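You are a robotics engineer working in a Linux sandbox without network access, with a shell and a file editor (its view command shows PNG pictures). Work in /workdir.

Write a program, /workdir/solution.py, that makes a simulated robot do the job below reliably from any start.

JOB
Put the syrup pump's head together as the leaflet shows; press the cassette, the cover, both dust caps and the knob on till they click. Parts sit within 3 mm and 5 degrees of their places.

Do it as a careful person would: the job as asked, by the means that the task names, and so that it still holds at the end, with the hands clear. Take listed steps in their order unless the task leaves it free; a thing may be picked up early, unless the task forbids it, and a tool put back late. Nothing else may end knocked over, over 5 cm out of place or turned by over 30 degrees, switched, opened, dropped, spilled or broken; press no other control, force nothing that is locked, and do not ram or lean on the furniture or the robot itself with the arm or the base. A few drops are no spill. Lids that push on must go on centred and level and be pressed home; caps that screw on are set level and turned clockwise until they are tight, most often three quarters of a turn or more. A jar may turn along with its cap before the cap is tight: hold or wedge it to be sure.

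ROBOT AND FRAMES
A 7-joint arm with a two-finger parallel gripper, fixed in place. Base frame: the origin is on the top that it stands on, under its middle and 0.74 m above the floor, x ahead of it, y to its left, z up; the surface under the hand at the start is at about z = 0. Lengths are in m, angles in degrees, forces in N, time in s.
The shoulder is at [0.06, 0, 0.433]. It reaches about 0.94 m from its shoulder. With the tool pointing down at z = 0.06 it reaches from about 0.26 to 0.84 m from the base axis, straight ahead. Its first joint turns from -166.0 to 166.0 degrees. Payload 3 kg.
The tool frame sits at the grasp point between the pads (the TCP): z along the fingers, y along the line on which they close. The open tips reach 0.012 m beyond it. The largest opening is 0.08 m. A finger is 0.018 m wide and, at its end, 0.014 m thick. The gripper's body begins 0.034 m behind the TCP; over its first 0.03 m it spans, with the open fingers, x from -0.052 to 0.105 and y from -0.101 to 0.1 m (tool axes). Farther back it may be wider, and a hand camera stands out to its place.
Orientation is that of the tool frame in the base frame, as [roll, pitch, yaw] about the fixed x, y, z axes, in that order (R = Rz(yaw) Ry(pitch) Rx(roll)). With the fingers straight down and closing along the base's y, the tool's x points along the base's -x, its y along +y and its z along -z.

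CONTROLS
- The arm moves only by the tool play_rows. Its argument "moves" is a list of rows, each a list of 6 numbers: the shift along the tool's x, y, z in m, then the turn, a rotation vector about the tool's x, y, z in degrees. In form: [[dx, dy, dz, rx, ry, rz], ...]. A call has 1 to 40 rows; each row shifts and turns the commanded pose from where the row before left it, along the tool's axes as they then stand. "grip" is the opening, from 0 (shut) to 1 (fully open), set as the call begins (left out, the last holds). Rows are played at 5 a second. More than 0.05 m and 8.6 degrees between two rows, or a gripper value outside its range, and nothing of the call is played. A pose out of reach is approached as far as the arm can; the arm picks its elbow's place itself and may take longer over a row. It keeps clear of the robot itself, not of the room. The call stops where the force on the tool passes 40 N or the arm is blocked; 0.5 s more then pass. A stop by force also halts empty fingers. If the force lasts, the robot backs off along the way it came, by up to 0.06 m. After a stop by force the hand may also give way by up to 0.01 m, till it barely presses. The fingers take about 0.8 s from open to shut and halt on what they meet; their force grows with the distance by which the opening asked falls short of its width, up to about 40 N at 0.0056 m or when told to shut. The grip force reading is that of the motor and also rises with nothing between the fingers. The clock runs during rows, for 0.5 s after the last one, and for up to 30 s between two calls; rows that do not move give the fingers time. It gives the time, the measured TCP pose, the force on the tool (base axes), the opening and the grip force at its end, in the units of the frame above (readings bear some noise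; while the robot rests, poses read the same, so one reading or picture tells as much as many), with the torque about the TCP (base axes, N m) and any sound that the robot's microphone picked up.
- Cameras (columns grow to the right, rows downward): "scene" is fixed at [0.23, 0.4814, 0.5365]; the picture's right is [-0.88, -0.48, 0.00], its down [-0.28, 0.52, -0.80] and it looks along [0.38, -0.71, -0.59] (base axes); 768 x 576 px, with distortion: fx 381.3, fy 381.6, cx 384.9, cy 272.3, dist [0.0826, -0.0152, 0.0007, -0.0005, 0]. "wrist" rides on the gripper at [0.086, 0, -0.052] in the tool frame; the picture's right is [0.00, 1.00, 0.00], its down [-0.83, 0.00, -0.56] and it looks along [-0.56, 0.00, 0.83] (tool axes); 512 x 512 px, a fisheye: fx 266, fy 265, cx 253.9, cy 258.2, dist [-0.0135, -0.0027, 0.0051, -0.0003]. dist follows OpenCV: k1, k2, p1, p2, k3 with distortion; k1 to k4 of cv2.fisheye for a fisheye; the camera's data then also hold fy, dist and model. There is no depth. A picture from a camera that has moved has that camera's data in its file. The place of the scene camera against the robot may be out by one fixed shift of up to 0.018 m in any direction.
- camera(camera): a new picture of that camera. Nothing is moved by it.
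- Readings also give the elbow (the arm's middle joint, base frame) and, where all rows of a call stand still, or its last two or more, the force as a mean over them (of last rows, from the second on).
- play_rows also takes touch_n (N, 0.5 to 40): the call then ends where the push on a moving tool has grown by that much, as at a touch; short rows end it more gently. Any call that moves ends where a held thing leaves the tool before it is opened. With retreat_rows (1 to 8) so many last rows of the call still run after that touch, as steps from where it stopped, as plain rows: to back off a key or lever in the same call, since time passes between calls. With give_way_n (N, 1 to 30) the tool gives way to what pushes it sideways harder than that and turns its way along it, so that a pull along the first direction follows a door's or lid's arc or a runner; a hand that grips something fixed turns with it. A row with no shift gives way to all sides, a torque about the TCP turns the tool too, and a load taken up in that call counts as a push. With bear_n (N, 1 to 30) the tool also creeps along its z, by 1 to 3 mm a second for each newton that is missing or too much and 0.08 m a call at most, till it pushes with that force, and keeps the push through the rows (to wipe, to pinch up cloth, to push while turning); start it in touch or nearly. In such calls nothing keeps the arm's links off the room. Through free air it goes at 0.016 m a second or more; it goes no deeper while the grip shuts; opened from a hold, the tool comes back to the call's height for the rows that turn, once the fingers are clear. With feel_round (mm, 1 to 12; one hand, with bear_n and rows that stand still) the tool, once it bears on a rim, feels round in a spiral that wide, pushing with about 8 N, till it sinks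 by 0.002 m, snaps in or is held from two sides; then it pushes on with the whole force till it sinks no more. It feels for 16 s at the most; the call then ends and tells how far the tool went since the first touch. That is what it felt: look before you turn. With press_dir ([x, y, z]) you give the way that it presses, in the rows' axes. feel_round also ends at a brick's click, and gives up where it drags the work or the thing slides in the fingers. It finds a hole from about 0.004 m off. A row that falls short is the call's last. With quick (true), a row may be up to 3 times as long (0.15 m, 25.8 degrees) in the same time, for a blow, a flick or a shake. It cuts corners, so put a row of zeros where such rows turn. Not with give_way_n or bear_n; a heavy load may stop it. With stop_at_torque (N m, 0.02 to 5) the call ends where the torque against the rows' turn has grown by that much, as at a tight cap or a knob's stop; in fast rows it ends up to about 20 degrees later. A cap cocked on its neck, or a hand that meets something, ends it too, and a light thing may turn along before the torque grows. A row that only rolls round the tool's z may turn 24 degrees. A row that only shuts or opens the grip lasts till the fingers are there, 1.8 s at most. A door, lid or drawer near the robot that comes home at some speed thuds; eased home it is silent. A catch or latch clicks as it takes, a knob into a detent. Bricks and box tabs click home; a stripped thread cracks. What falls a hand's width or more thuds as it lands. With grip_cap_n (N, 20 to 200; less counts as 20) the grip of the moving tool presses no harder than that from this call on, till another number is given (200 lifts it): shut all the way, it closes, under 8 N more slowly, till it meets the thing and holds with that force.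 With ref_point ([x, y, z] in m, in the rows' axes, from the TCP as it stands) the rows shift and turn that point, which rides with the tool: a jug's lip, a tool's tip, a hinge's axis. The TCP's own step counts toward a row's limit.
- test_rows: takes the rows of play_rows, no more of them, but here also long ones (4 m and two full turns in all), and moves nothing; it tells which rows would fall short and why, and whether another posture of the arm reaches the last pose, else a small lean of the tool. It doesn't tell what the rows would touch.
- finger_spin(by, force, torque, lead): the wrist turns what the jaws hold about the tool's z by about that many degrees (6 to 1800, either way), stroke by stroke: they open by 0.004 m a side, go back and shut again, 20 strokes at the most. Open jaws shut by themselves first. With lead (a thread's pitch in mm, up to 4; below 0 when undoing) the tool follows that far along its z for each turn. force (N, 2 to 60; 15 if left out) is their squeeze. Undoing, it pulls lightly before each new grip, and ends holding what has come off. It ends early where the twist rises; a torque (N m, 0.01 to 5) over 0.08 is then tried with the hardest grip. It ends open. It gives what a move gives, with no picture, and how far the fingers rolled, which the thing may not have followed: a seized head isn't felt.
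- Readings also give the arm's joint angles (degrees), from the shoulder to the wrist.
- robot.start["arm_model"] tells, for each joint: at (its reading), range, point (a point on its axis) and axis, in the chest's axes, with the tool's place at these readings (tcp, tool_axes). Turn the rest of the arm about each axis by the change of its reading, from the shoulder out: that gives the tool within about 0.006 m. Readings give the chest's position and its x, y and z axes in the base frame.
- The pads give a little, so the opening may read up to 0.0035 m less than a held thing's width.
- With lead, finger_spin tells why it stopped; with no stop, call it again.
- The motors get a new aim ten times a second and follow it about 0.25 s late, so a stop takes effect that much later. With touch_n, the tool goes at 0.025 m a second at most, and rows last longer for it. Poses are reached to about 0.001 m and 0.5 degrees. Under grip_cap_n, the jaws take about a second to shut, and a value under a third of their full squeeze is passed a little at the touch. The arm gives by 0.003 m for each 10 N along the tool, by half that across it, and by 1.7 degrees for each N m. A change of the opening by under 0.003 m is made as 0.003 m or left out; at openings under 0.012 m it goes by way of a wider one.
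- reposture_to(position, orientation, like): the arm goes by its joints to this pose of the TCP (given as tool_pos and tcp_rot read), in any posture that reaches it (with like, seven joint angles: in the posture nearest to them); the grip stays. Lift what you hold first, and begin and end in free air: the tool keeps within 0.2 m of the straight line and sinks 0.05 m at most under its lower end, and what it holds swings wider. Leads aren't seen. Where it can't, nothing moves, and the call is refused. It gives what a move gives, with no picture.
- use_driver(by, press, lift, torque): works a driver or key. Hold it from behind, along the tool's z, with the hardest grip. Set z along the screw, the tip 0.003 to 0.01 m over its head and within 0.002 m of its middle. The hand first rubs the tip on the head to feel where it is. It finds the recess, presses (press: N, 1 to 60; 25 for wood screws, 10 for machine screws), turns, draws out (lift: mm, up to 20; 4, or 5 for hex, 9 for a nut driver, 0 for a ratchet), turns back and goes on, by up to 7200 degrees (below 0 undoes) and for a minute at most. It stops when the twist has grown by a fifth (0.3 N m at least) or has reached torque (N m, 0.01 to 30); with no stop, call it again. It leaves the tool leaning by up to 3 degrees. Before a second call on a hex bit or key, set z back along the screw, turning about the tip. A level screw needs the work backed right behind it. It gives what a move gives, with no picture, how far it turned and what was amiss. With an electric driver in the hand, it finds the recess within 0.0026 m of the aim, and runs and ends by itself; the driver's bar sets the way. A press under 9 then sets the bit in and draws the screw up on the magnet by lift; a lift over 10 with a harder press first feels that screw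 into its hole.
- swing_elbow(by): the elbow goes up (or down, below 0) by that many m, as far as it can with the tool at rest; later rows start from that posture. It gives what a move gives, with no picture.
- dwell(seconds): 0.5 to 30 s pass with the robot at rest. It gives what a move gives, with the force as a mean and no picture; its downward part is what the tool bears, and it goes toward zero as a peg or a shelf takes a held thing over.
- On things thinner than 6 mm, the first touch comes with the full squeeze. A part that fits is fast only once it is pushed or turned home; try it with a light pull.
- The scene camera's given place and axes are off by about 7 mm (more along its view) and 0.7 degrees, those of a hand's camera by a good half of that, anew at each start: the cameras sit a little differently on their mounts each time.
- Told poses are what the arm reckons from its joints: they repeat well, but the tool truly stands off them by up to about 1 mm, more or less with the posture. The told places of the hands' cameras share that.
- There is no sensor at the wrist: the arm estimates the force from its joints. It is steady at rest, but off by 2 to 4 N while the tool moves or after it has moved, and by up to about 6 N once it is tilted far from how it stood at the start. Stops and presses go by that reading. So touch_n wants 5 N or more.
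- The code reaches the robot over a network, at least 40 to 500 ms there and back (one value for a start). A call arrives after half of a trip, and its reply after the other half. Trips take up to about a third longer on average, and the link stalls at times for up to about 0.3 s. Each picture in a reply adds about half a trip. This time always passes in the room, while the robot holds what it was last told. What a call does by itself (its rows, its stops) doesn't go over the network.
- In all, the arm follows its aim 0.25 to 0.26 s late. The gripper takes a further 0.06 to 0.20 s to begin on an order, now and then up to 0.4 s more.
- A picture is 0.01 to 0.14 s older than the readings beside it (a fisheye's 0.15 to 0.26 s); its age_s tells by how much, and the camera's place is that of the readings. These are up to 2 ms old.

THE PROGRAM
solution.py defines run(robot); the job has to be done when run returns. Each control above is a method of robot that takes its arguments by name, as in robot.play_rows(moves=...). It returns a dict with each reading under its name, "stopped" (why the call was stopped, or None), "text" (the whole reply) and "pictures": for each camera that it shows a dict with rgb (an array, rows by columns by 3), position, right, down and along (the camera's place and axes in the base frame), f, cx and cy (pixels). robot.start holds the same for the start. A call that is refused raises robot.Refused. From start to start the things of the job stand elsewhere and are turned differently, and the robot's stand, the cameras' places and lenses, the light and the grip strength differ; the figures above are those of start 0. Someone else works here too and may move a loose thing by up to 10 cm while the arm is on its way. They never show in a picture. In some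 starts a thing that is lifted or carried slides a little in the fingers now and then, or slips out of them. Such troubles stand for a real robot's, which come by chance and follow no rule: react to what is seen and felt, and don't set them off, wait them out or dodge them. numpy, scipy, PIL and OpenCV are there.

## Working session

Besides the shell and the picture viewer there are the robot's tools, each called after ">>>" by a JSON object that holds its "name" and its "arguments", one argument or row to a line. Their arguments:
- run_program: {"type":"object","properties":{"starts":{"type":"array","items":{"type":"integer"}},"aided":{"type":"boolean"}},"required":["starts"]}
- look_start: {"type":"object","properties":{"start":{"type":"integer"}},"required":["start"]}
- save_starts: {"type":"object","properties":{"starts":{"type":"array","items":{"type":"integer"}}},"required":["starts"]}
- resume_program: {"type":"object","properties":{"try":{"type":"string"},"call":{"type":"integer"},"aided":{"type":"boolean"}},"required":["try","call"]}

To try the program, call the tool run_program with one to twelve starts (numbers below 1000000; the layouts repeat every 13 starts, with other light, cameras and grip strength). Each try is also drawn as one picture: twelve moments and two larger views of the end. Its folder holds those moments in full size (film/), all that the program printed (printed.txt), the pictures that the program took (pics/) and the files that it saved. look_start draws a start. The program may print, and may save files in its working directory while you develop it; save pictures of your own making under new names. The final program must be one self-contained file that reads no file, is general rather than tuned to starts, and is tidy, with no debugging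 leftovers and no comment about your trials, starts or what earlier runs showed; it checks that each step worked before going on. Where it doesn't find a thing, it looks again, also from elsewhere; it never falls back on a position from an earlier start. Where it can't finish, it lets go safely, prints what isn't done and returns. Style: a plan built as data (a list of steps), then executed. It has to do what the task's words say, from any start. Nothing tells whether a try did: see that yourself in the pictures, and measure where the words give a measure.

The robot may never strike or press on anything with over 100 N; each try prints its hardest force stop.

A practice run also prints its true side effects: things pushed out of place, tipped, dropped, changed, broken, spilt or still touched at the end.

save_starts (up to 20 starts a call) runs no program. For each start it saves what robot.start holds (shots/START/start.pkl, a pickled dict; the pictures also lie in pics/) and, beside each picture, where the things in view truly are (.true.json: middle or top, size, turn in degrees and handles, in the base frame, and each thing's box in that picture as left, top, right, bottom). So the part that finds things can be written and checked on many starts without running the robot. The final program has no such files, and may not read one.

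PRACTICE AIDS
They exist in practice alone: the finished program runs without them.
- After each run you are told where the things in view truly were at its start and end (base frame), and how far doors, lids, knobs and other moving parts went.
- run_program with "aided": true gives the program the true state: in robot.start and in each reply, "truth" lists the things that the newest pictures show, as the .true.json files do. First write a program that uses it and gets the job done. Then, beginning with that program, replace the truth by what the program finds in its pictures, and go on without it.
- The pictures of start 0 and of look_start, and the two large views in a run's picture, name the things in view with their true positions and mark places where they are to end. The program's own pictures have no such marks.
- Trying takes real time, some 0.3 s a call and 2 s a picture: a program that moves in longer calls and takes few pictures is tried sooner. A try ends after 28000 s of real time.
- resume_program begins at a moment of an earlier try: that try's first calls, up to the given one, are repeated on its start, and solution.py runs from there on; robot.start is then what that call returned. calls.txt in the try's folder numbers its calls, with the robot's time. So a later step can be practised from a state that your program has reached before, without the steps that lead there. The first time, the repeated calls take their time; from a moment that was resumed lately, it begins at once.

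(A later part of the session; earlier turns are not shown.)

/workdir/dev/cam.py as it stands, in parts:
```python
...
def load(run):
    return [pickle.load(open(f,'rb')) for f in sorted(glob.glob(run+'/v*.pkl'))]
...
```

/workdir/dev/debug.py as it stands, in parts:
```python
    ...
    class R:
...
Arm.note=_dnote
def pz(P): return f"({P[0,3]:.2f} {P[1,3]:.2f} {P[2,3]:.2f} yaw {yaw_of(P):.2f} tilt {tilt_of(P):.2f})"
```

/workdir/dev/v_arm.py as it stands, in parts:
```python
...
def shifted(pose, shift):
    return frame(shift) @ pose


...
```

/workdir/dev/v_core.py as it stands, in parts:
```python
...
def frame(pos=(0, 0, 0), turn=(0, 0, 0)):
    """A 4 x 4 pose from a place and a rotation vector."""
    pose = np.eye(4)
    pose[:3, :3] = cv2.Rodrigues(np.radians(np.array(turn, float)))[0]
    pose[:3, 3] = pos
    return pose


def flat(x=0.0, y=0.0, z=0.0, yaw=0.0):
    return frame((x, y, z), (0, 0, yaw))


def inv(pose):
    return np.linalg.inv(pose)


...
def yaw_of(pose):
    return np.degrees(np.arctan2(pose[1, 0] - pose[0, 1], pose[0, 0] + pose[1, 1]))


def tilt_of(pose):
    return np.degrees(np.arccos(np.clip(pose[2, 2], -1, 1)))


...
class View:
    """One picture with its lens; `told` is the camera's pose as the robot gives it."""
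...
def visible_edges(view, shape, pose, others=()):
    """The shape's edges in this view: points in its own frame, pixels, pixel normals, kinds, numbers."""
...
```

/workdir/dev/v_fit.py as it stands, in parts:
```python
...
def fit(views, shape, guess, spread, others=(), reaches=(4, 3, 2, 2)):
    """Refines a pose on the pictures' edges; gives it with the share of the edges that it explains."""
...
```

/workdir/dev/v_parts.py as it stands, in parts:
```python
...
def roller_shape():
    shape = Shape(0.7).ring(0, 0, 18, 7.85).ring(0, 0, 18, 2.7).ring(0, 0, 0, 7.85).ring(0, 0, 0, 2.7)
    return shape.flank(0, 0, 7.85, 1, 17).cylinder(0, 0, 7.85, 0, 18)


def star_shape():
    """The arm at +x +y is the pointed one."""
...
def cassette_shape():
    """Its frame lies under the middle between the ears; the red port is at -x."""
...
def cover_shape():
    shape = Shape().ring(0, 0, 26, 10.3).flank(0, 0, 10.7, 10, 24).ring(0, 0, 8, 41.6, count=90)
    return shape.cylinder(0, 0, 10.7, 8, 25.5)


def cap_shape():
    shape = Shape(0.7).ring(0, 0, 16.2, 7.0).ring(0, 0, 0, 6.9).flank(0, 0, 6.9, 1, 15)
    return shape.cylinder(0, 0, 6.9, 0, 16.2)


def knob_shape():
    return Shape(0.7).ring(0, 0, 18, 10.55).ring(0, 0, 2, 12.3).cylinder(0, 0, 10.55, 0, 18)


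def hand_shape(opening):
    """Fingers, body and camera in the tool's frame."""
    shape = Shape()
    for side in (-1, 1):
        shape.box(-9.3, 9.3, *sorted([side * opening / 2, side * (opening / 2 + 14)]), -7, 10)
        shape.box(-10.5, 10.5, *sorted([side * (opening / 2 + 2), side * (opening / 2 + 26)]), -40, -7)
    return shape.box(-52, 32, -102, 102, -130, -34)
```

View /workdir/runs/005_start5/film.png

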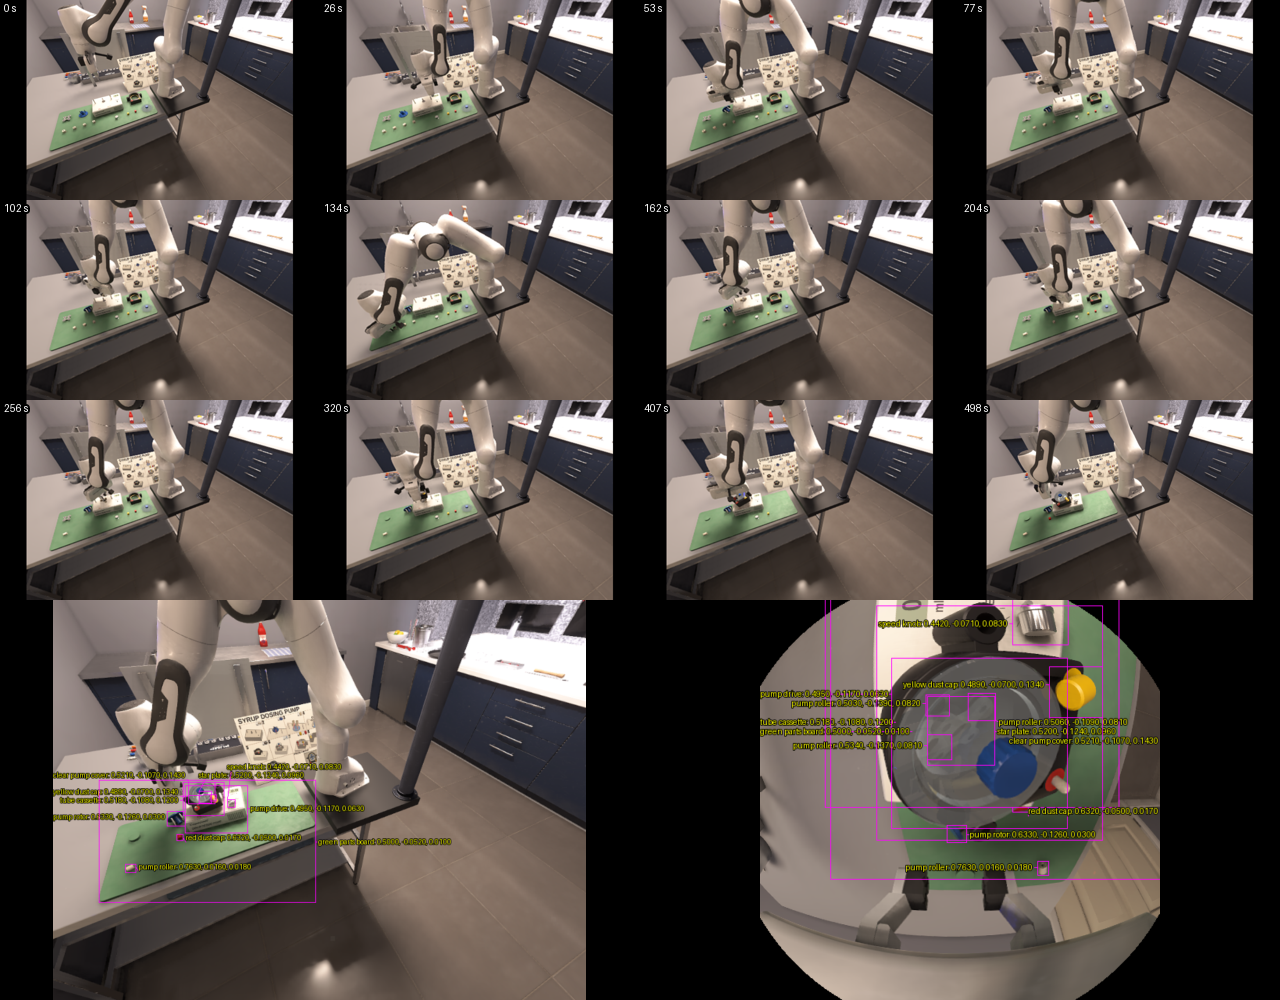

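```bash
cd /workdir; sed -n '/== rotor/,/== roller1/p' runs/005_start5/printed.txt | cut -c1-420
```

```text
== rotor
   . t32.5 p[674.6 -45.7  99.7] e[-0.57 -0.69 -0.3 ] r[0.   0.3  0.15] F[ 0.1 -0.1  1.2] o80.0 J[-10, 43, 6, 109, -9, 29, -88] mean force: [0.3, -0.19, 0.84]
   . t34.4 p[674.6 -45.8  99.8] e[-0.57 -0.79 -0.2 ] r[0.   0.3  0.15] F[ 0.  -0.1  1.1] o29.3 J[-10, 43, 6, 109, -9, 29, -88] mean force: [0.05, -0.09, 1.15]
found (673.21 -114.73 9.72 yaw 178.86 tilt 0.00) 0.835835337638855 view 5 truth [0.674, -0.115, 0.027] 179.0
grasp z axis [ 0.  0. -1.]
   . t37.1 p[ 676.3 -115.    71.4] e[ 3.09 -0.27 12.4 ] r[-0.39  0.41 -0.16] F[ 1.1 -1.7  1.5] o29.3 J[-16, 48, 5, 104, -9, 28, -93] stops so far: 1, the hardest at 40 N stopped in row 7: the force on the tool passed its limit at 40 N (the readings are from after the stop); the commanded pose is now the measured one
close (673.58 -114.63 10.07 yaw 179.32 tilt 0.00) 0.6836254596710205 view 6
   . t38.9 p[ 676.7 -114.3   70.7] e[ 3.49  0.43 25.7 ] r[-0.4   0.21 -0.16] F[ 1.  -1.7  1.5] o29.3 J[-16, 48, 5, 104, -9, 28, -93] stops so far: 1, the hardest at 40 N stopped in row 2: the force on the tool changed by as much as was asked; the commanded pose now lies on the row's line, as far along as the tool got
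   . t41.3 p[ 677.6 -114.7   41.6] e[4.39 0.03 4.6 ] r[-0.27  1.41 -0.16] F[9.7 1.  7.4] o29.3 J[-16, 53, 5, 101, -10, 28, -93] mean force: [9.91, 1.04, 7.41] stops so far: 1, the hardest at 40 N
settle 0 [4.39 0.03 4.6 ] [-0.27  1.41 -0.16]
   . t43.0 p[ 675.7 -114.4   41.6] e[6.45 0.36 8.74] r[-0.31  2.42  0.62] F[16.7 -0.4 10.4] o29.3 J[-16, 53, 5, 101, -10, 28, -94] mean force: [17.12, -0.23, 10.18] stops so far: 1, the hardest at 40 N
settle 1 [2.49 0.33 4.6 ] [-0.08  1.3   0.74]
   . t45.2 p[ 675.6 -114.6   41.4] e[6.35 0.16 8.54] r[-0.2   2.52  0.42] F[16.3 -0.6 10.5] o14.5 J[-16, 53, 5, 101, -10, 28, -94] mean force: [16.4, -0.52, 10.38] stops so far: 1, the hardest at 40 N
gripped (673.37 -114.81 10.12 yaw 178.21 tilt 0.01) 0.19803659617900848 view 7 in tool [ 0.24  1.46 31.33] expected [ 0.16  1.62 31.45]
   . t47.0 p[ 674.2 -116.3   46.5] e[ 4.95 -1.54  1.64] r[0.37 0.62 0.92] F[16.3 -4.2 -2.2] o14.5 J[-17, 52, 6, 103, -10, 25, -95] stops so far: 1, the hardest at 40 N
   . t48.2 p[ 672.2 -114.5   64.8] e[151.31   9.99 -93.94] r[ 0.38 -2.   -0.3 ] F[ 0.1 -1.9 -0.2] o14.5 J[-17, 49, 6, 106, -10, 26, -94] stops so far: 2, the hardest at 40 N stopped in row 3: the force on the tool passed its limit at 40 N (the readings are from after the stop); the commanded pose is now the measured one
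carried 0.7139387726783752 view 8 in tool [ 0.08 -0.18 30.53] turn [-0.38 -0.58  0.89]
drive now (520.12 -124.64 72.30 yaw 179.05 tilt 0.00) 0.0
   . t52.8 p[ 586.4 -119.9  109.6] e[ 65.51   4.59 -27.14] r[ 0.29 -0.9  -0.29] F[-0.4 -0.8 -0.6] o0.0 J[-21, 34, 7, 126, -10, 21, -95] stops so far: 2, the hardest at 40 N stopped in row 17: the held thing left the tool; the commanded pose is now the measured one
settle 0 [ 65.51   4.59 -27.14] [ 0.29 -0.9  -0.29]
   . t59.1 p[ 461.3 -128.4  161.3] e[-0.64  0.21  0.13] r[ 0.24 -0.12 -0.02] F[ 0.2 -0.6 -0.8] o0.0 J[-28, 14, 8, 150, -9, 18, -100] mean force: [0.16, -0.59, -0.85] stops so far: 2, the hardest at 40 N
settle 1 [-59.59  -3.91  24.56] [0.   0.6  0.21]
   . t62.7 p[ 514.9 -124.7  139.1] e[-0.67  0.39  0.04] r[ 0.04 -0.04  0.15] F[-0.7 -1.6  2.2] o0.0 J[-24, 23, 7, 140, -11, 19, -97] mean force: [-0.53, -1.61, 2.27] stops so far: 2, the hardest at 40 N
settle 2 [-5.99 -0.21  2.36] [-0.2   0.2   0.21]
   . t64.5 p[ 520.8 -124.5  137.1] e[-0.17  0.4   0.16] r[-0.12  0.12 -0.18] F[-0.4 -1.4  1.4] o0.0 J[-24, 24, 7, 139, -11, 19, -96] mean force: [-0.31, -1.37, 1.17] stops so far: 2, the hardest at 40 N
settle 3 [-0.09 -0.01  0.36] [-0.2   0.2  -0.29]
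   . t68.3 p[ 520.4 -124.   126.7] e[-0.57  0.9  -0.24] r[-0.12  0.12 -0.18] F[ 0.3 -0.6  1. ] o0.0 J[-24, 26, 7, 138, -12, 18, -95] mean force: [0.19, -0.69, 0.78] stops so far: 2, the hardest at 40 N
enter True above seat 22.960306111051764
   . t71.6 p[ 520.1 -124.5  113.8] e[-0.87  0.4  12.86] r[-0.12  0.12 -0.18] F[-0.9 -1.9  2. ] o0.0 J[-23, 28, 6, 138, -13, 16, -95] stops so far: 2, the hardest at 40 N stopped in row 12: the force on the tool changed by as much as was asked; the commanded pose now lies on the row's line, as far along as the tool got
down False above seat 10.060306111051759
   . t73.9 p[ 520.1 -124.8  113.9] e[ 0.  -0.3  0.1] r[ 0.2 -0.1  0. ] F[-0.5 -2.2  1. ] o6.0 J[-24, 28, 6, 138, -12, 16, -95] mean force: [-0.59, -2.16, 1.12] stops so far: 2, the hardest at 40 N
   . t76.4 p[ 519.9 -125.2  158.3] e[-0.2 -0.4 -0.6] r[-0.  0. -0.] F[-2.2 -1.6  0.3] o6.0 J[-26, 20, 9, 140, -10, 22, -97] mean force: [-2.38, -1.7, 0.2] stops so far: 2, the hardest at 40 N
placed (0.71 0.21 -2.06 yaw -1.52 tilt 1.80) 0.05879820138216019 view 11
== roller0
   . t81.3 p[820.7  42.6  86.6] e[-0.62  0.93  1.6 ] r[-0.   -0.14  0.15] F[ 0.4 -1.   0.3] o6.0 J[2, 68, 3, 61, -3, 51, -40] mean force: [0.46, -1.23, 0.11] stops so far: 2, the hardest at 40 N
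   . t83.0 p[820.7  42.6  86.7] e[-0.62  0.93  1.7 ] r[-0.   -0.14  0.15] F[ 0.3 -1.   0.3] o30.0 J[2, 68, 3, 61, -3, 51, -40] mean force: [0.39, -1.02, 0.27] stops so far: 2, the hardest at 40 N
found (769.60 -6.83 9.95 yaw 179.05 tilt 0.00) 0.9537572264671326 view 12 truth [0.771, -0.007, 0.019] 89.0
grasp z axis [ 0.  0. -1.]
   . t85.9 p[769.   -6.4  48.8] e[-0.6   0.43  0.8 ] r[-0.   -0.14  0.15] F[ 0.9 -1.5  1.1] o30.0 J[-3, 62, 2, 79, -4, 38, -43] mean force: [0.9, -1.45, 1.06] stops so far: 2, the hardest at 40 N
close (769.25 -7.37 10.00 yaw 179.05 tilt 0.00) 0.74301677942276 view 13
   . t87.9 p[769.7  -5.8  35.3] e[0.1  1.03 1.3 ] r[-0.   -0.14  0.15] F[-0.5 -2.   0.8] o30.0 J[-2, 64, 2, 78, -4, 38, -43] stops so far: 2, the hardest at 40 N
   . t89.5 p[769.4  -5.9  27.4] e[-0.2   0.93  1.4 ] r[-0.   -0.14  0.15] F[ 0.2 -1.3  0.5] o30.0 J[-2, 66, 2, 77, -4, 37, -43] mean force: [0.14, -1.36, 0.4] stops so far: 2, the hardest at 40 N
settle 0 [-0.2   0.93  1.4 ] [-0.   -0.14  0.15]
   . t91.2 p[769.4  -6.5  26.2] e[-0.38  1.17  1.46] r[-0.   -0.25  0.28] F[ 0.4 -1.2  0.7] o30.0 J[-2, 66, 2, 77, -4, 37, -43] mean force: [0.23, -1.16, 0.56] stops so far: 2, the hardest at 40 N
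settle 1 [-0.2   0.33  0.2 ] [-0.   -0.14  0.15]
   . t93.4 p[769.4  -6.5  26.2] e[-0.38  1.17  1.46] r[-0.   -0.25  0.28] F[ 0.5 -1.3  0.7] o15.0 J[-2, 66, 2, 77, -4, 37, -43] mean force: [0.41, -1.27, 0.65] stops so far: 2, the hardest at 40 N
gripped (769.56 -6.56 9.96 yaw 179.05 tilt 0.33) 0.7010309100151062 view 14 in tool [-0.05 -0.12 16.24] expected [ 0.12 -0.35 16.2 ]
   . t95.2 p[769.5  -6.6  37.7] e[-0.28  1.07  0.96] r[-0.   -0.25  0.28] F[-0.4 -1.4  0.4] o15.0 J[-3, 64, 2, 78, -4, 38, -43] stops so far: 2, the hardest at 40 N
   . t99.8 p[ 505.6 -138.6  146. ] e[-0.19 -0.14  0.2 ] r[ 0. -0.  0.] F[-2.5 -0.2  2.8] o15.0 J[-19, 21, 2, 142, -2, 16, -60] mean force: [-2.31, -0.23, 2.39] stops so far: 2, the hardest at 40 N
carried 0.9795918464660645 view 15 in tool [-2.28 -0.03 17.55] turn [-2.09  1.76 -0.  ]
drive now (521.28 -129.25 72.18 yaw 176.69 tilt 0.00) 0.5806829929351807
rotor now (519.66 -123.65 72.33 yaw 178.33 tilt 0.00) 0.07463841140270233
   . t102.4 p[ 504.8 -137.7  123.9] e[-0.35 -0.41  0.1 ] r[ 0.42 -0.15  0.22] F[-1.6 -1.   2.3] o15.0 J[-20, 25, 2, 142, -1, 13, -60] mean force: [-1.61, -1.14, 2.33] stops so far: 2, the hardest at 40 N
settle 0 [-0.35 -0.41  0.1 ] [ 0.42 -0.15  0.22]
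   . t104.0 p[ 505.  -137.5  123.7] e[-0.47 -0.59 -0.01] r[ 0.34 -0.12  0.4 ] F[-0.1 -0.8  1.4] o15.0 J[-19, 25, 1, 142, -2, 13, -59] mean force: [-0.29, -0.72, 1.21] stops so far: 2, the hardest at 40 N
settle 1 [-0.15 -0.21 -0.1 ] [0.   0.   0.22]
   . t105.9 p[ 505.8 -137.1  124. ] e[ 0.19 -0.38  0.2 ] r[ 0.34 -0.12  0.07] F[-1.6 -1.2  0.7] o15.0 J[-17, 25, 0, 142, 0, 13, -61] mean force: [-1.47, -1.21, 0.44] stops so far: 2, the hardest at 40 N
settle 2 [0.65 0.19 0.2 ] [ 0.   -0.   -0.28]
   . t107.8 p[ 504.8 -137.6  123.8] e[-0.23 -0.71  0.18] r[ 0.26 -0.19  0.35] F[-1.  -1.6  0.2] o15.0 J[-17, 25, 0, 142, 0, 13, -61] mean force: [-0.9, -1.59, 0.22] stops so far: 2, the hardest at 40 N
settle 3 [-0.35 -0.31 -0.  ] [-0.07 -0.07  0.22]
   . t111.5 p[ 505.2 -137.8  113.8] e[ 0.17 -0.91  0.18] r[ 0.26 -0.19  0.35] F[-0.2 -1.6  1.4] o15.0 J[-17, 27, 0, 141, 0, 12, -61] mean force: [-0.09, -1.56, 1.47] stops so far: 2, the hardest at 40 N
enter True above seat 20.999392324295798
   . t115.9 p[ 505.  -137.7   89.9] e[-0.03 -0.81  0.28] r[ 0.26 -0.19  0.35] F[-0.5 -0.3  0.9] o15.0 J[-17, 31, 0, 140, 0, 9, -61] mean force: [-0.44, -0.25, 0.93] stops so far: 2, the hardest at 40 N
down True above seat -2.900607675704208
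   . t118.3 p[ 505.  -137.7   89.9] e[-0.03 -0.81  0.28] r[ 0.26 -0.19  0.35] F[-0.5 -0.2  0.9] o22.0 J[-17, 31, 0, 140, 0, 9, -61] mean force: [-0.47, -0.26, 0.94] stops so far: 2, the hardest at 40 N
   . t120.7 p[ 504.8 -138.2  134.4] e[-0.2 -0.5 -0.5] r[-0. -0.  0.] F[-0.1 -1.7 -1.5] o22.0 J[-18, 23, 0, 142, 0, 14, -61] mean force: [-0.17, -1.68, -1.35] stops so far: 2, the hardest at 40 N
placed (14.84 13.09 1.75 yaw -0.72 tilt 0.56) 0.4007989764213562 view 18
== roller1
```

```bash
cd /workdir; cat dev/mfit.py; ls runs/005_start5/film; python3 - <<'E'
import json,glob,numpy as np
for s in range(13):
    T={}
    for f in glob.glob(f'shots/{s}/pics/*.true.json'):
        d=json.load(open(f))
        L=d if isinstance(d,list) else d.get('things',d)
        for t in L:
            T.setdefault(t['name'],t)
    d=T['pump drive']; a=np.radians(d['yaw']); R=np.array([[np.cos(a),np.sin(a)],[-np.sin(a),np.cos(a)]])
    out=[]
    for n,t in T.items():
        if n in('pump rotor','pump roller','star plate','tube cassette','clear pump cover','red dust cap','yellow dust cap','speed knob','pump drive'): continue
        c=t.get('centre') or t.get('top')
        p=R@(np.array(c[:2])-d['centre'][:2])*1000+[23,-11.5]
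        out.append(f"{n}: {p.round()} z{c[2]} size{t.get('size')} yaw{t.get('yaw',0)-d['yaw']}")
    print(s,d['centre'],d['yaw'],out)
E
```

```text
import sys,pickle,glob; sys.path.insert(0,'dev')
from v_core import *
np.set_printoptions(precision=2,suppress=True,linewidth=170)
def loadv(run,h=None):
    out=[]
    for f in sorted(glob.glob(run+'/v*.pkl')):
        d=pickle.load(open(f,'rb')); v=View(d['pic'],None if h is None else frame(h[:3],h[3:6])); v.name=f.split('/')[-1]
        r=d['reply']; v.tool=frame(np.array(r['tool_pos'])*1000); v.tool[:3,:3]=Rotation.from_euler('xyz',r['tcp_rot'],degrees=True).as_matrix()
        v.opening=r['opening']*1000; v.truth=d['truth']; v.reply=r; out.append(v)
    return out
def hand(op):
    s=Shape()
    for sg in (-1,1):
        a,b=sorted([sg*op/2,sg*(op/2+15)]); s.box(-9.5,9.5,a,b,-10,12.5)
        a,b=sorted([sg*op/2,sg*(op/2+28)]); s.box(-11,11,a,b,-40,-10)
    return s.box(-32,32,-102,102,-100,-34)
def overlay(v,items,scale=5,size=None,name=''):
    allp=[]
    for shape,pose in items:
        pts,px,n,ink,_=visible_edges(v,shape,pose,[(hand(v.opening),v.tool)]); allp.append(px)
    px=np.vstack(allp); 
    if len(px)==0: return np.zeros((size or 400,size or 400,3),np.uint8)
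    c=(px.min(0)+px.max(0))/2; w=(px.max(0)-px.min(0)).max()*1.15+8
    size=size or 400; s=size/w
    M=np.array([[s,0,size/2-s*c[0]],[0,s,size/2-s*c[1]]])
    im=cv2.warpAffine(v.rgb,M,(size,size),flags=cv2.INTER_CUBIC); im=(255*(im/255.)**0.7).astype(np.uint8)
    for p in px@M[:,:2].T+M[:,2]: cv2.circle(im,(int(round(p[0]*8)),int(round(p[1]*8))),8,(255,0,255),-1,cv2.LINE_AA,3)
    cv2.putText(im,name or v.name[:4],(3,14),0,0.5,(255,255,0),1)
    return im
def mont(ims,fn='m1.png',c=4):
    ims=list(ims)
    while len(ims)%c: ims.append(ims[0]*0)
    cv2.imwrite(fn,np.vstack([np.hstack(ims[k:k+c]) for k in range(0,len(ims),c)])[...,::-1])
def dimfit(views,build,p0,posef,free=None,perview=0.25,reaches=(4,3,2,2,2),fixed=()):
    """fit dims p (dict) ; posef(p)->pose. each view gets a small free shift"""
    keys=[k for k in p0 if k not in fixed]; x=np.r_[[p0[k] for k in keys],np.zeros(3*len(views))]; nk=len(keys)
    def P(x): return {**p0,**dict(zip(keys,x[:nk]))}
    ref=build(p0); 
    for reach in reaches:
        p=P(x); sh=build(p); obs=[]
        for i,v in enumerate(views):
            pose=frame(x[nk+3*i:nk+3*i+3])@posef(p)
            pts,px,n,ink,idx=visible_edges(v,sh,pose,[(hand(v.opening),v.tool)])
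            if len(px)==0: obs.append(None); continue
            o,c=edge_offsets(v,px,n,ink,reach); obs.append((idx,px+o[:,None]*n,n,c))
        def res(x):
            p=P(x); sh=build(p); out=[]
            for i,v in enumerate(views):
                if obs[i] is None: continue
                idx,t,n,c=obs[i]; pose=frame(x[nk+3*i:nk+3*i+3])@posef(p)
                pts=sh.outline(apply(inv(pose),v.pose[:3,3]))[0][idx]
                out.append(((v.project(apply(pose,pts))-t)*n).sum(1)*c)
            return np.concatenate(out)
        def full(x):
            r=res(x); s=0.15*reach
            return np.r_[np.sign(r)*np.sqrt(np.log1p((r/s)**2))*s, x[nk:]/perview*0.8, (x[:nk]-[p0[k] for k in keys])*0.05]
        x=least_squares(full,x,method='lm',x_scale=1.0,diff_step=None,max_nfev=len(x)*8).x
    r=res(x); p=P(x)
    print({k:round(float(v),2) for k,v in p.items()},'rms',np.sqrt(np.mean(np.minimum(r*r,1))).round(2)); print('  shifts',np.abs(x[nk:].reshape(-1,3)).mean(0))
    return p,[frame(x[nk+3*i:nk+3*i+3])@posef(p) for i in range(len(views))]
00_0s.png
01_26s.png
02_53s.png
03_77s.png
04_102s.png
05_134s.png
06_162s.png
07_204s.png
08_256s.png
09_320s.png
10_407s.png
11_498s.png
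0 [0.457, -0.07, 0.063] 179.0 ['dosing pump leaflet: [248. 228.] z0.133 size[0.42, 0.193, 0.265] yaw-357.0', 'lime syrup canister: [267. 468.] z0.043 size[0.058, 0.13, 0.086] yaw-179.0', 'three line pump unit: [ 42. 464.] z0.03 size[0.21, 0.13, 0.059] yaw-179.0', 'cola syrup canister: [342. 469.] z0.043 size[0.058, 0.13, 0.086] yaw-179.0']
1 [0.468, -0.077, 0.063] -180.0 ['green parts board: [ 24. -72.] z0.01 size[0.66, 0.3, 0.019] yaw0.0']
2 [0.477, -0.115, 0.063] -179.0 []
3 [0.461, -0.075, 0.063] 180.0 ['green parts board: [ 23. -72.] z0.01 size[0.66, 0.3, 0.019] yaw0.0']
4 [0.46, -0.116, 0.063] -178.0 ['green parts board: [ 23. -72.] z0.01 size[0.66, 0.3, 0.019] yaw0.0']
5 [0.499, -0.112, 0.063] 179.0 ['green parts board: [ 23. -72.] z0.01 size[0.66, 0.3, 0.019] yaw0.0']
6 [0.301, -0.414, 0.063] 135.0 ['green parts board: [ 24. -72.] z0.01 size[0.66, 0.3, 0.019] yaw0.0']
7 [0.497, -0.113, 0.063] 179.0 ['dosing pump leaflet: [331. 234.] z0.133 size[0.42, 0.193, 0.265] yaw-5.0', 'green parts board: [ 24. -71.] z0.01 size[0.66, 0.3, 0.019] yaw0.0']
8 [0.469, -0.069, 0.063] 179.0 ['dosing pump leaflet: [353. 223.] z0.133 size[0.42, 0.193, 0.265] yaw-354.0', 'three line pump unit: [ 54. 465.] z0.03 size[0.21, 0.13, 0.059] yaw-179.0', 'tonic syrup canister: [204. 468.] z0.043 size[0.058, 0.13, 0.086] yaw-179.0', 'lime syrup canister: [279. 469.] z0.043 size[0.058, 0.13, 0.086] yaw-179.0']
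9 [0.3, -0.414, 0.063] 135.0 ['green parts board: [ 23. -72.] z0.01 size[0.66, 0.3, 0.019] yaw0.0']
10 [0.458, -0.068, 0.063] 179.0 []
11 [0.48, -0.075, 0.063] -179.0 ['green parts board: [ 23. -72.] z0.01 size[0.66, 0.3, 0.019] yaw0.0']
12 [0.453, -0.124, 0.063] 180.0 ['green parts board: [ 23. -72.] z0.01 size[0.66, 0.3, 0.019] yaw0.0']
```

```bash
cd /workdir; python3 - <<'E'
import cv2,numpy as np
ims=[]
for s in (6,9):
    a=cv2.imread(f'shots/{s}/pics/000_scene.png'); b=cv2.imread(f'shots/{s}/pics/000_wrist.png'); b=cv2.resize(b,(576,576))
    ims.append(np.hstack([a,b]))
cv2.imwrite('m1.png',np.vstack(ims))
a=cv2.imread('runs/005_start5/film/05_134s.png'); print(a.shape)
b=cv2.imread('runs/005_start5/film/09_320s.png')
c=cv2.imread('runs/005_start5/film/11_498s.png')
h,w=a.shape[:2]
def cr(a,x,y,s=0.3):
    return cv2.resize(a[int(y*h):int(y*h+s*h),int(x*w):int(x*w+s*h)],(600,600),interpolation=cv2.INTER_CUBIC)
cv2.imwrite('m2.png',np.hstack([cr(a,0.03,0.42),cr(b,0.13,0.25),cr(c,0.08,0.25)]))
E
```

```text
(400, 640, 3)
```

View /workdir/m1.png

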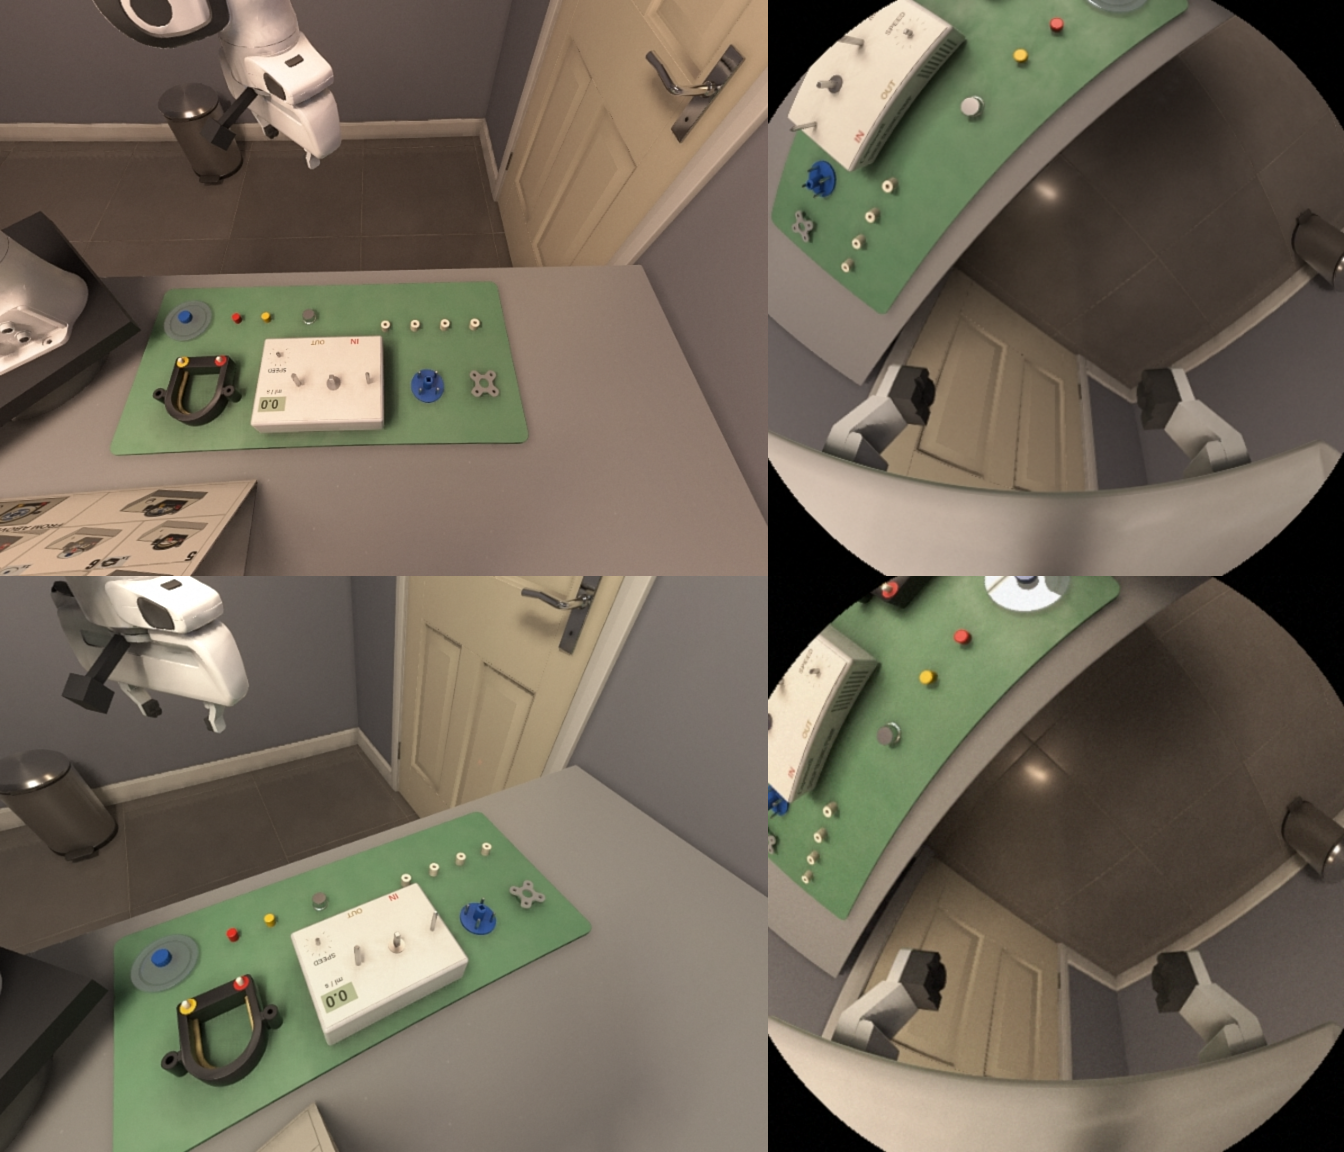

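View /workdir/m2.png

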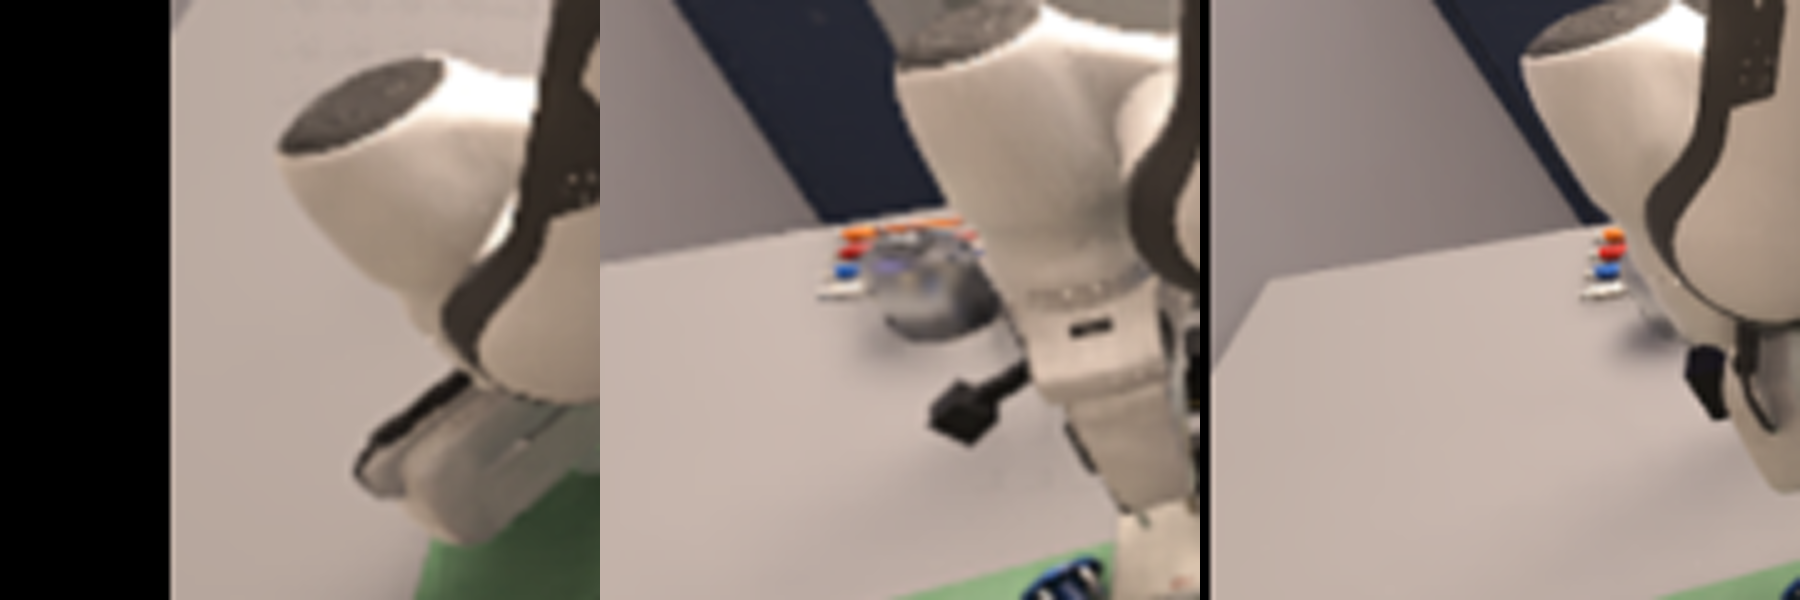

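```bash
cd /workdir; cat > dev/lib.py <<'E'
"""offline: the program's code in one namespace plus loaders"""
import pickle,glob,os,sys
_src=''.join(open(f'/workdir/dev/{n}.py').read() for n in open('/workdir/dev/order.txt').read().split())
exec(compile(_src,'solution','exec'))
np.set_printoptions(precision=2,suppress=True,linewidth=170)
def pz(P): return f"({P[0,3]:.2f} {P[1,3]:.2f} {P[2,3]:.2f} yaw {yaw_of(P):.2f} tilt {tilt_of(P):.2f})"
def load1(f,corr=None,off=None):
    d=pickle.load(open(f,'rb')); v=View(d['pic']); v.name=f.split('/')[-1]; r=d['reply']
    v.truth=d['truth']; v.reply=r; v.opening=r['opening']*1000
    if v.fisheye:
        v.tool=frame(np.array(r['tool_pos'])*1000); v.tool[:3,:3]=Rotation.from_euler('xyz',r['tcp_rot'],degrees=True).as_matrix()
        v.occluders=[(hand_shape(v.opening),v.tool)]
        v.pose=shifted(v.told,-(d['off'] if off is None else off))@(d['corr'] if corr is None else corr)
    return v
class Run:
    def __init__(s,path): s.f={int(f.split('/')[-1][1:4]):f for f in glob.glob(path+'/v*.pkl')}; s.c={}
    def __getitem__(s,i):
        if i not in s.c: s.c[i]=load1(s.f[i])
        return s.c[i]
    def __len__(s): return len(s.f)
def overlay(v,items,size=400,name='',draw=True,pad=1.15,others=()):
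    allp=[visible_edges(v,shape,pose,[*others,*v.occluders])[1] for shape,pose in items]
    px=np.vstack(allp)
    if len(px)==0: return np.zeros((size,size,3),np.uint8)
    c=(px.min(0)+px.max(0))/2; w=(px.max(0)-px.min(0)).max()*pad+8; s=size/w
    M=np.array([[s,0,size/2-s*c[0]],[0,s,size/2-s*c[1]]])
    im=cv2.warpAffine(v.rgb,M,(size,size),flags=cv2.INTER_CUBIC); im=(255*(im/255.)**0.8).astype(np.uint8)
    if draw:
        for p in px@M[:,:2].T+M[:,2]: cv2.circle(im,(int(round(p[0]*8)),int(round(p[1]*8))),7,(255,0,255),-1,cv2.LINE_AA,3)
    cv2.putText(im,name or v.name[:-4],(3,14),0,0.5,(255,255,0),1)
    return im
def mont(ims,fn='/workdir/m1.png',c=4):
    ims=list(ims)
    while len(ims)%c: ims.append(ims[0]*0)
    cv2.imwrite(fn,np.vstack([np.hstack(ims[k:k+c]) for k in range(0,len(ims),c)])[...,::-1])
E
echo "v_core v_fit v_parts v_arm" > dev/order.txt
cat > /tmp/a.py <<'E'
import sys; sys.path.insert(0,'/workdir/dev')
from lib import *
R=Run('/workdir/runs/005_start5')
ims=[]
for name,i,shape,G in (('roller0',12,roller_shape(),flat(769.6,-6.8,10,179)),('roller1',19,roller_shape(),flat(714.6,-5.9,10,179)),('roller2',26,roller_shape(),flat(660,-4.9,10,179)),('roller3',33,roller_shape(),flat(605,-3.7,10,179)),
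   ('red',61,cap_shape(),flat(325.4,26.1,10,179)),('yellow',68,cap_shape(),flat(380.5,25.1,10,179)),('knob',75,knob_shape(),flat(460.7,23.5,10,179)),('star',40,star_shape(),flat(768,-116.5,19,179)),('cass',47,cassette_shape(),flat(292.9,-118.9,10,179)),('cover',54,cover_shape(),flat(235.3,27.2,10,179))):
    yw=0 if name[:3] in('rol','red','yel','kno','cov') else 3
    P,q=fit([R[i],R[i+1]],shape,G,(3,3,3,0,0,yw))
    P1,q1=fit([R[i+2]],shape,P,(3,3,0,0,0,yw))
    P2,q2=fit([R[i+2]],shape,P,(3,3,3,0,0,yw))
    P3,q3=fit([R[i+3]],shape,R[i+3].tool@inv(R[i+2].tool)@P1,(3,3,0,0,0,yw))
    print(name,pz(P),round(q,2),'grip-shift',(inv(R[i+2].tool)@P1)[:3,3]-(inv(R[i+2].tool)@P)[:3,3],round(q1,2),'in tool',(inv(R[i+2].tool)@P1)[:3,3],'free',(inv(R[i+2].tool)@P2)[:3,3],'carried',(inv(R[i+3].tool)@P3)[:3,3],round(q3,2),'op',R[i+2].opening)
    if name in('roller1','roller3','red','knob','cover'):
        ims+=[overlay(R[i],[(shape,P)],300),overlay(R[i+1],[(shape,P)],300),overlay(R[i+2],[(shape,P1)],300,pad=1.6),overlay(R[i+3],[(shape,R[i+3].tool@inv(R[i+2].tool)@P1)],300,pad=1.6)]
mont(ims)
E
python3 /tmp/a.py
```

```text
roller0 (769.69 -6.83 9.45 yaw 179.00 tilt 0.00) 0.85 grip-shift [-1.31  0.26  0.  ] 0.66 in tool [-1.26 -0.14 16.75] free [-3.2  -0.1  18.16] carried [-0.47 -0.29 16.75] 0.51 op 15.0
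roller1 (714.72 -5.91 9.60 yaw 179.00 tilt 0.00) 0.73 grip-shift [-1.84 -1.    0.01] 0.76 in tool [-2.43 -0.04 16.6 ] free [-2.92 -0.13 16.93] carried [-1.81  0.   16.6 ] 0.69 op 15.0
roller2 (659.93 -4.90 9.92 yaw 179.00 tilt 0.00) 0.81 grip-shift [-1.07 -0.58  0.  ] 0.61 in tool [-0.97 -0.45 15.78] free [-2.   -0.28 16.46] carried [-0.92  0.05 15.78] 0.18 op 14.7
roller3 (604.90 -3.66 10.35 yaw 179.00 tilt 0.00) 0.83 grip-shift [-0.66 -0.6   0.  ] 0.54 in tool [-0.26 -0.47 15.75] free [-1.43 -0.36 16.44] carried [-0.36 -0.32 15.75] 0.57 op 14.7
red (325.31 26.13 11.08 yaw 179.00 tilt 0.00) 0.85 grip-shift [-0.44 -0.01 -0.  ] 0.97 in tool [-0.16 -0.23 14.32] free [ 0.12 -0.23 14.11] carried [ 0.32 -0.07 14.32] 0.87 op 13.5
yellow (380.27 25.16 10.70 yaw 179.00 tilt 0.00) 0.8 grip-shift [-0.56 -0.36 -0.  ] 0.88 in tool [-0.46 -0.52 15.6 ] free [ 0.37 -0.53 14.98] carried [-1.05 -0.1  15.59] 0.76 op 13.5
knob (460.54 23.59 10.74 yaw 179.00 tilt 0.00) 0.75 grip-shift [-0.36 -0.49  0.  ] 0.66 in tool [ 0.06 -0.46 15.06] free [-1.24 -0.4  15.77] carried [ 0.77 -0.15 15.06] 0.63 op 22.2
star (768.10 -116.56 18.64 yaw 179.08 tilt 0.00) 0.87 grip-shift [-0.24  0.32 -0.  ] 0.88 in tool [-0.67  0.21  8.26] free [0.44 0.21 7.57] carried [-0.13  0.25  8.26] 0.88 op 34.0
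cass (292.98 -118.79 10.22 yaw 179.11 tilt 0.00) 0.84 grip-shift [-0.55  0.64  0.  ] 0.68 in tool [-0.43 50.83 32.88] free [ 0.14 50.48 32.3 ] carried [-0.2  50.79 32.88] 0.75 op 18.700000000000003
cover (237.53 27.32 10.93 yaw 179.00 tilt 0.00) 0.51 grip-shift [ 0.25 -0.14 -0.04] 0.39 in tool [ 5.85 -0.38 21.99] free [ 7.18 -0.76 21.18] carried [ 4.71 -0.37 22.19] 0.36 op 21.0
```

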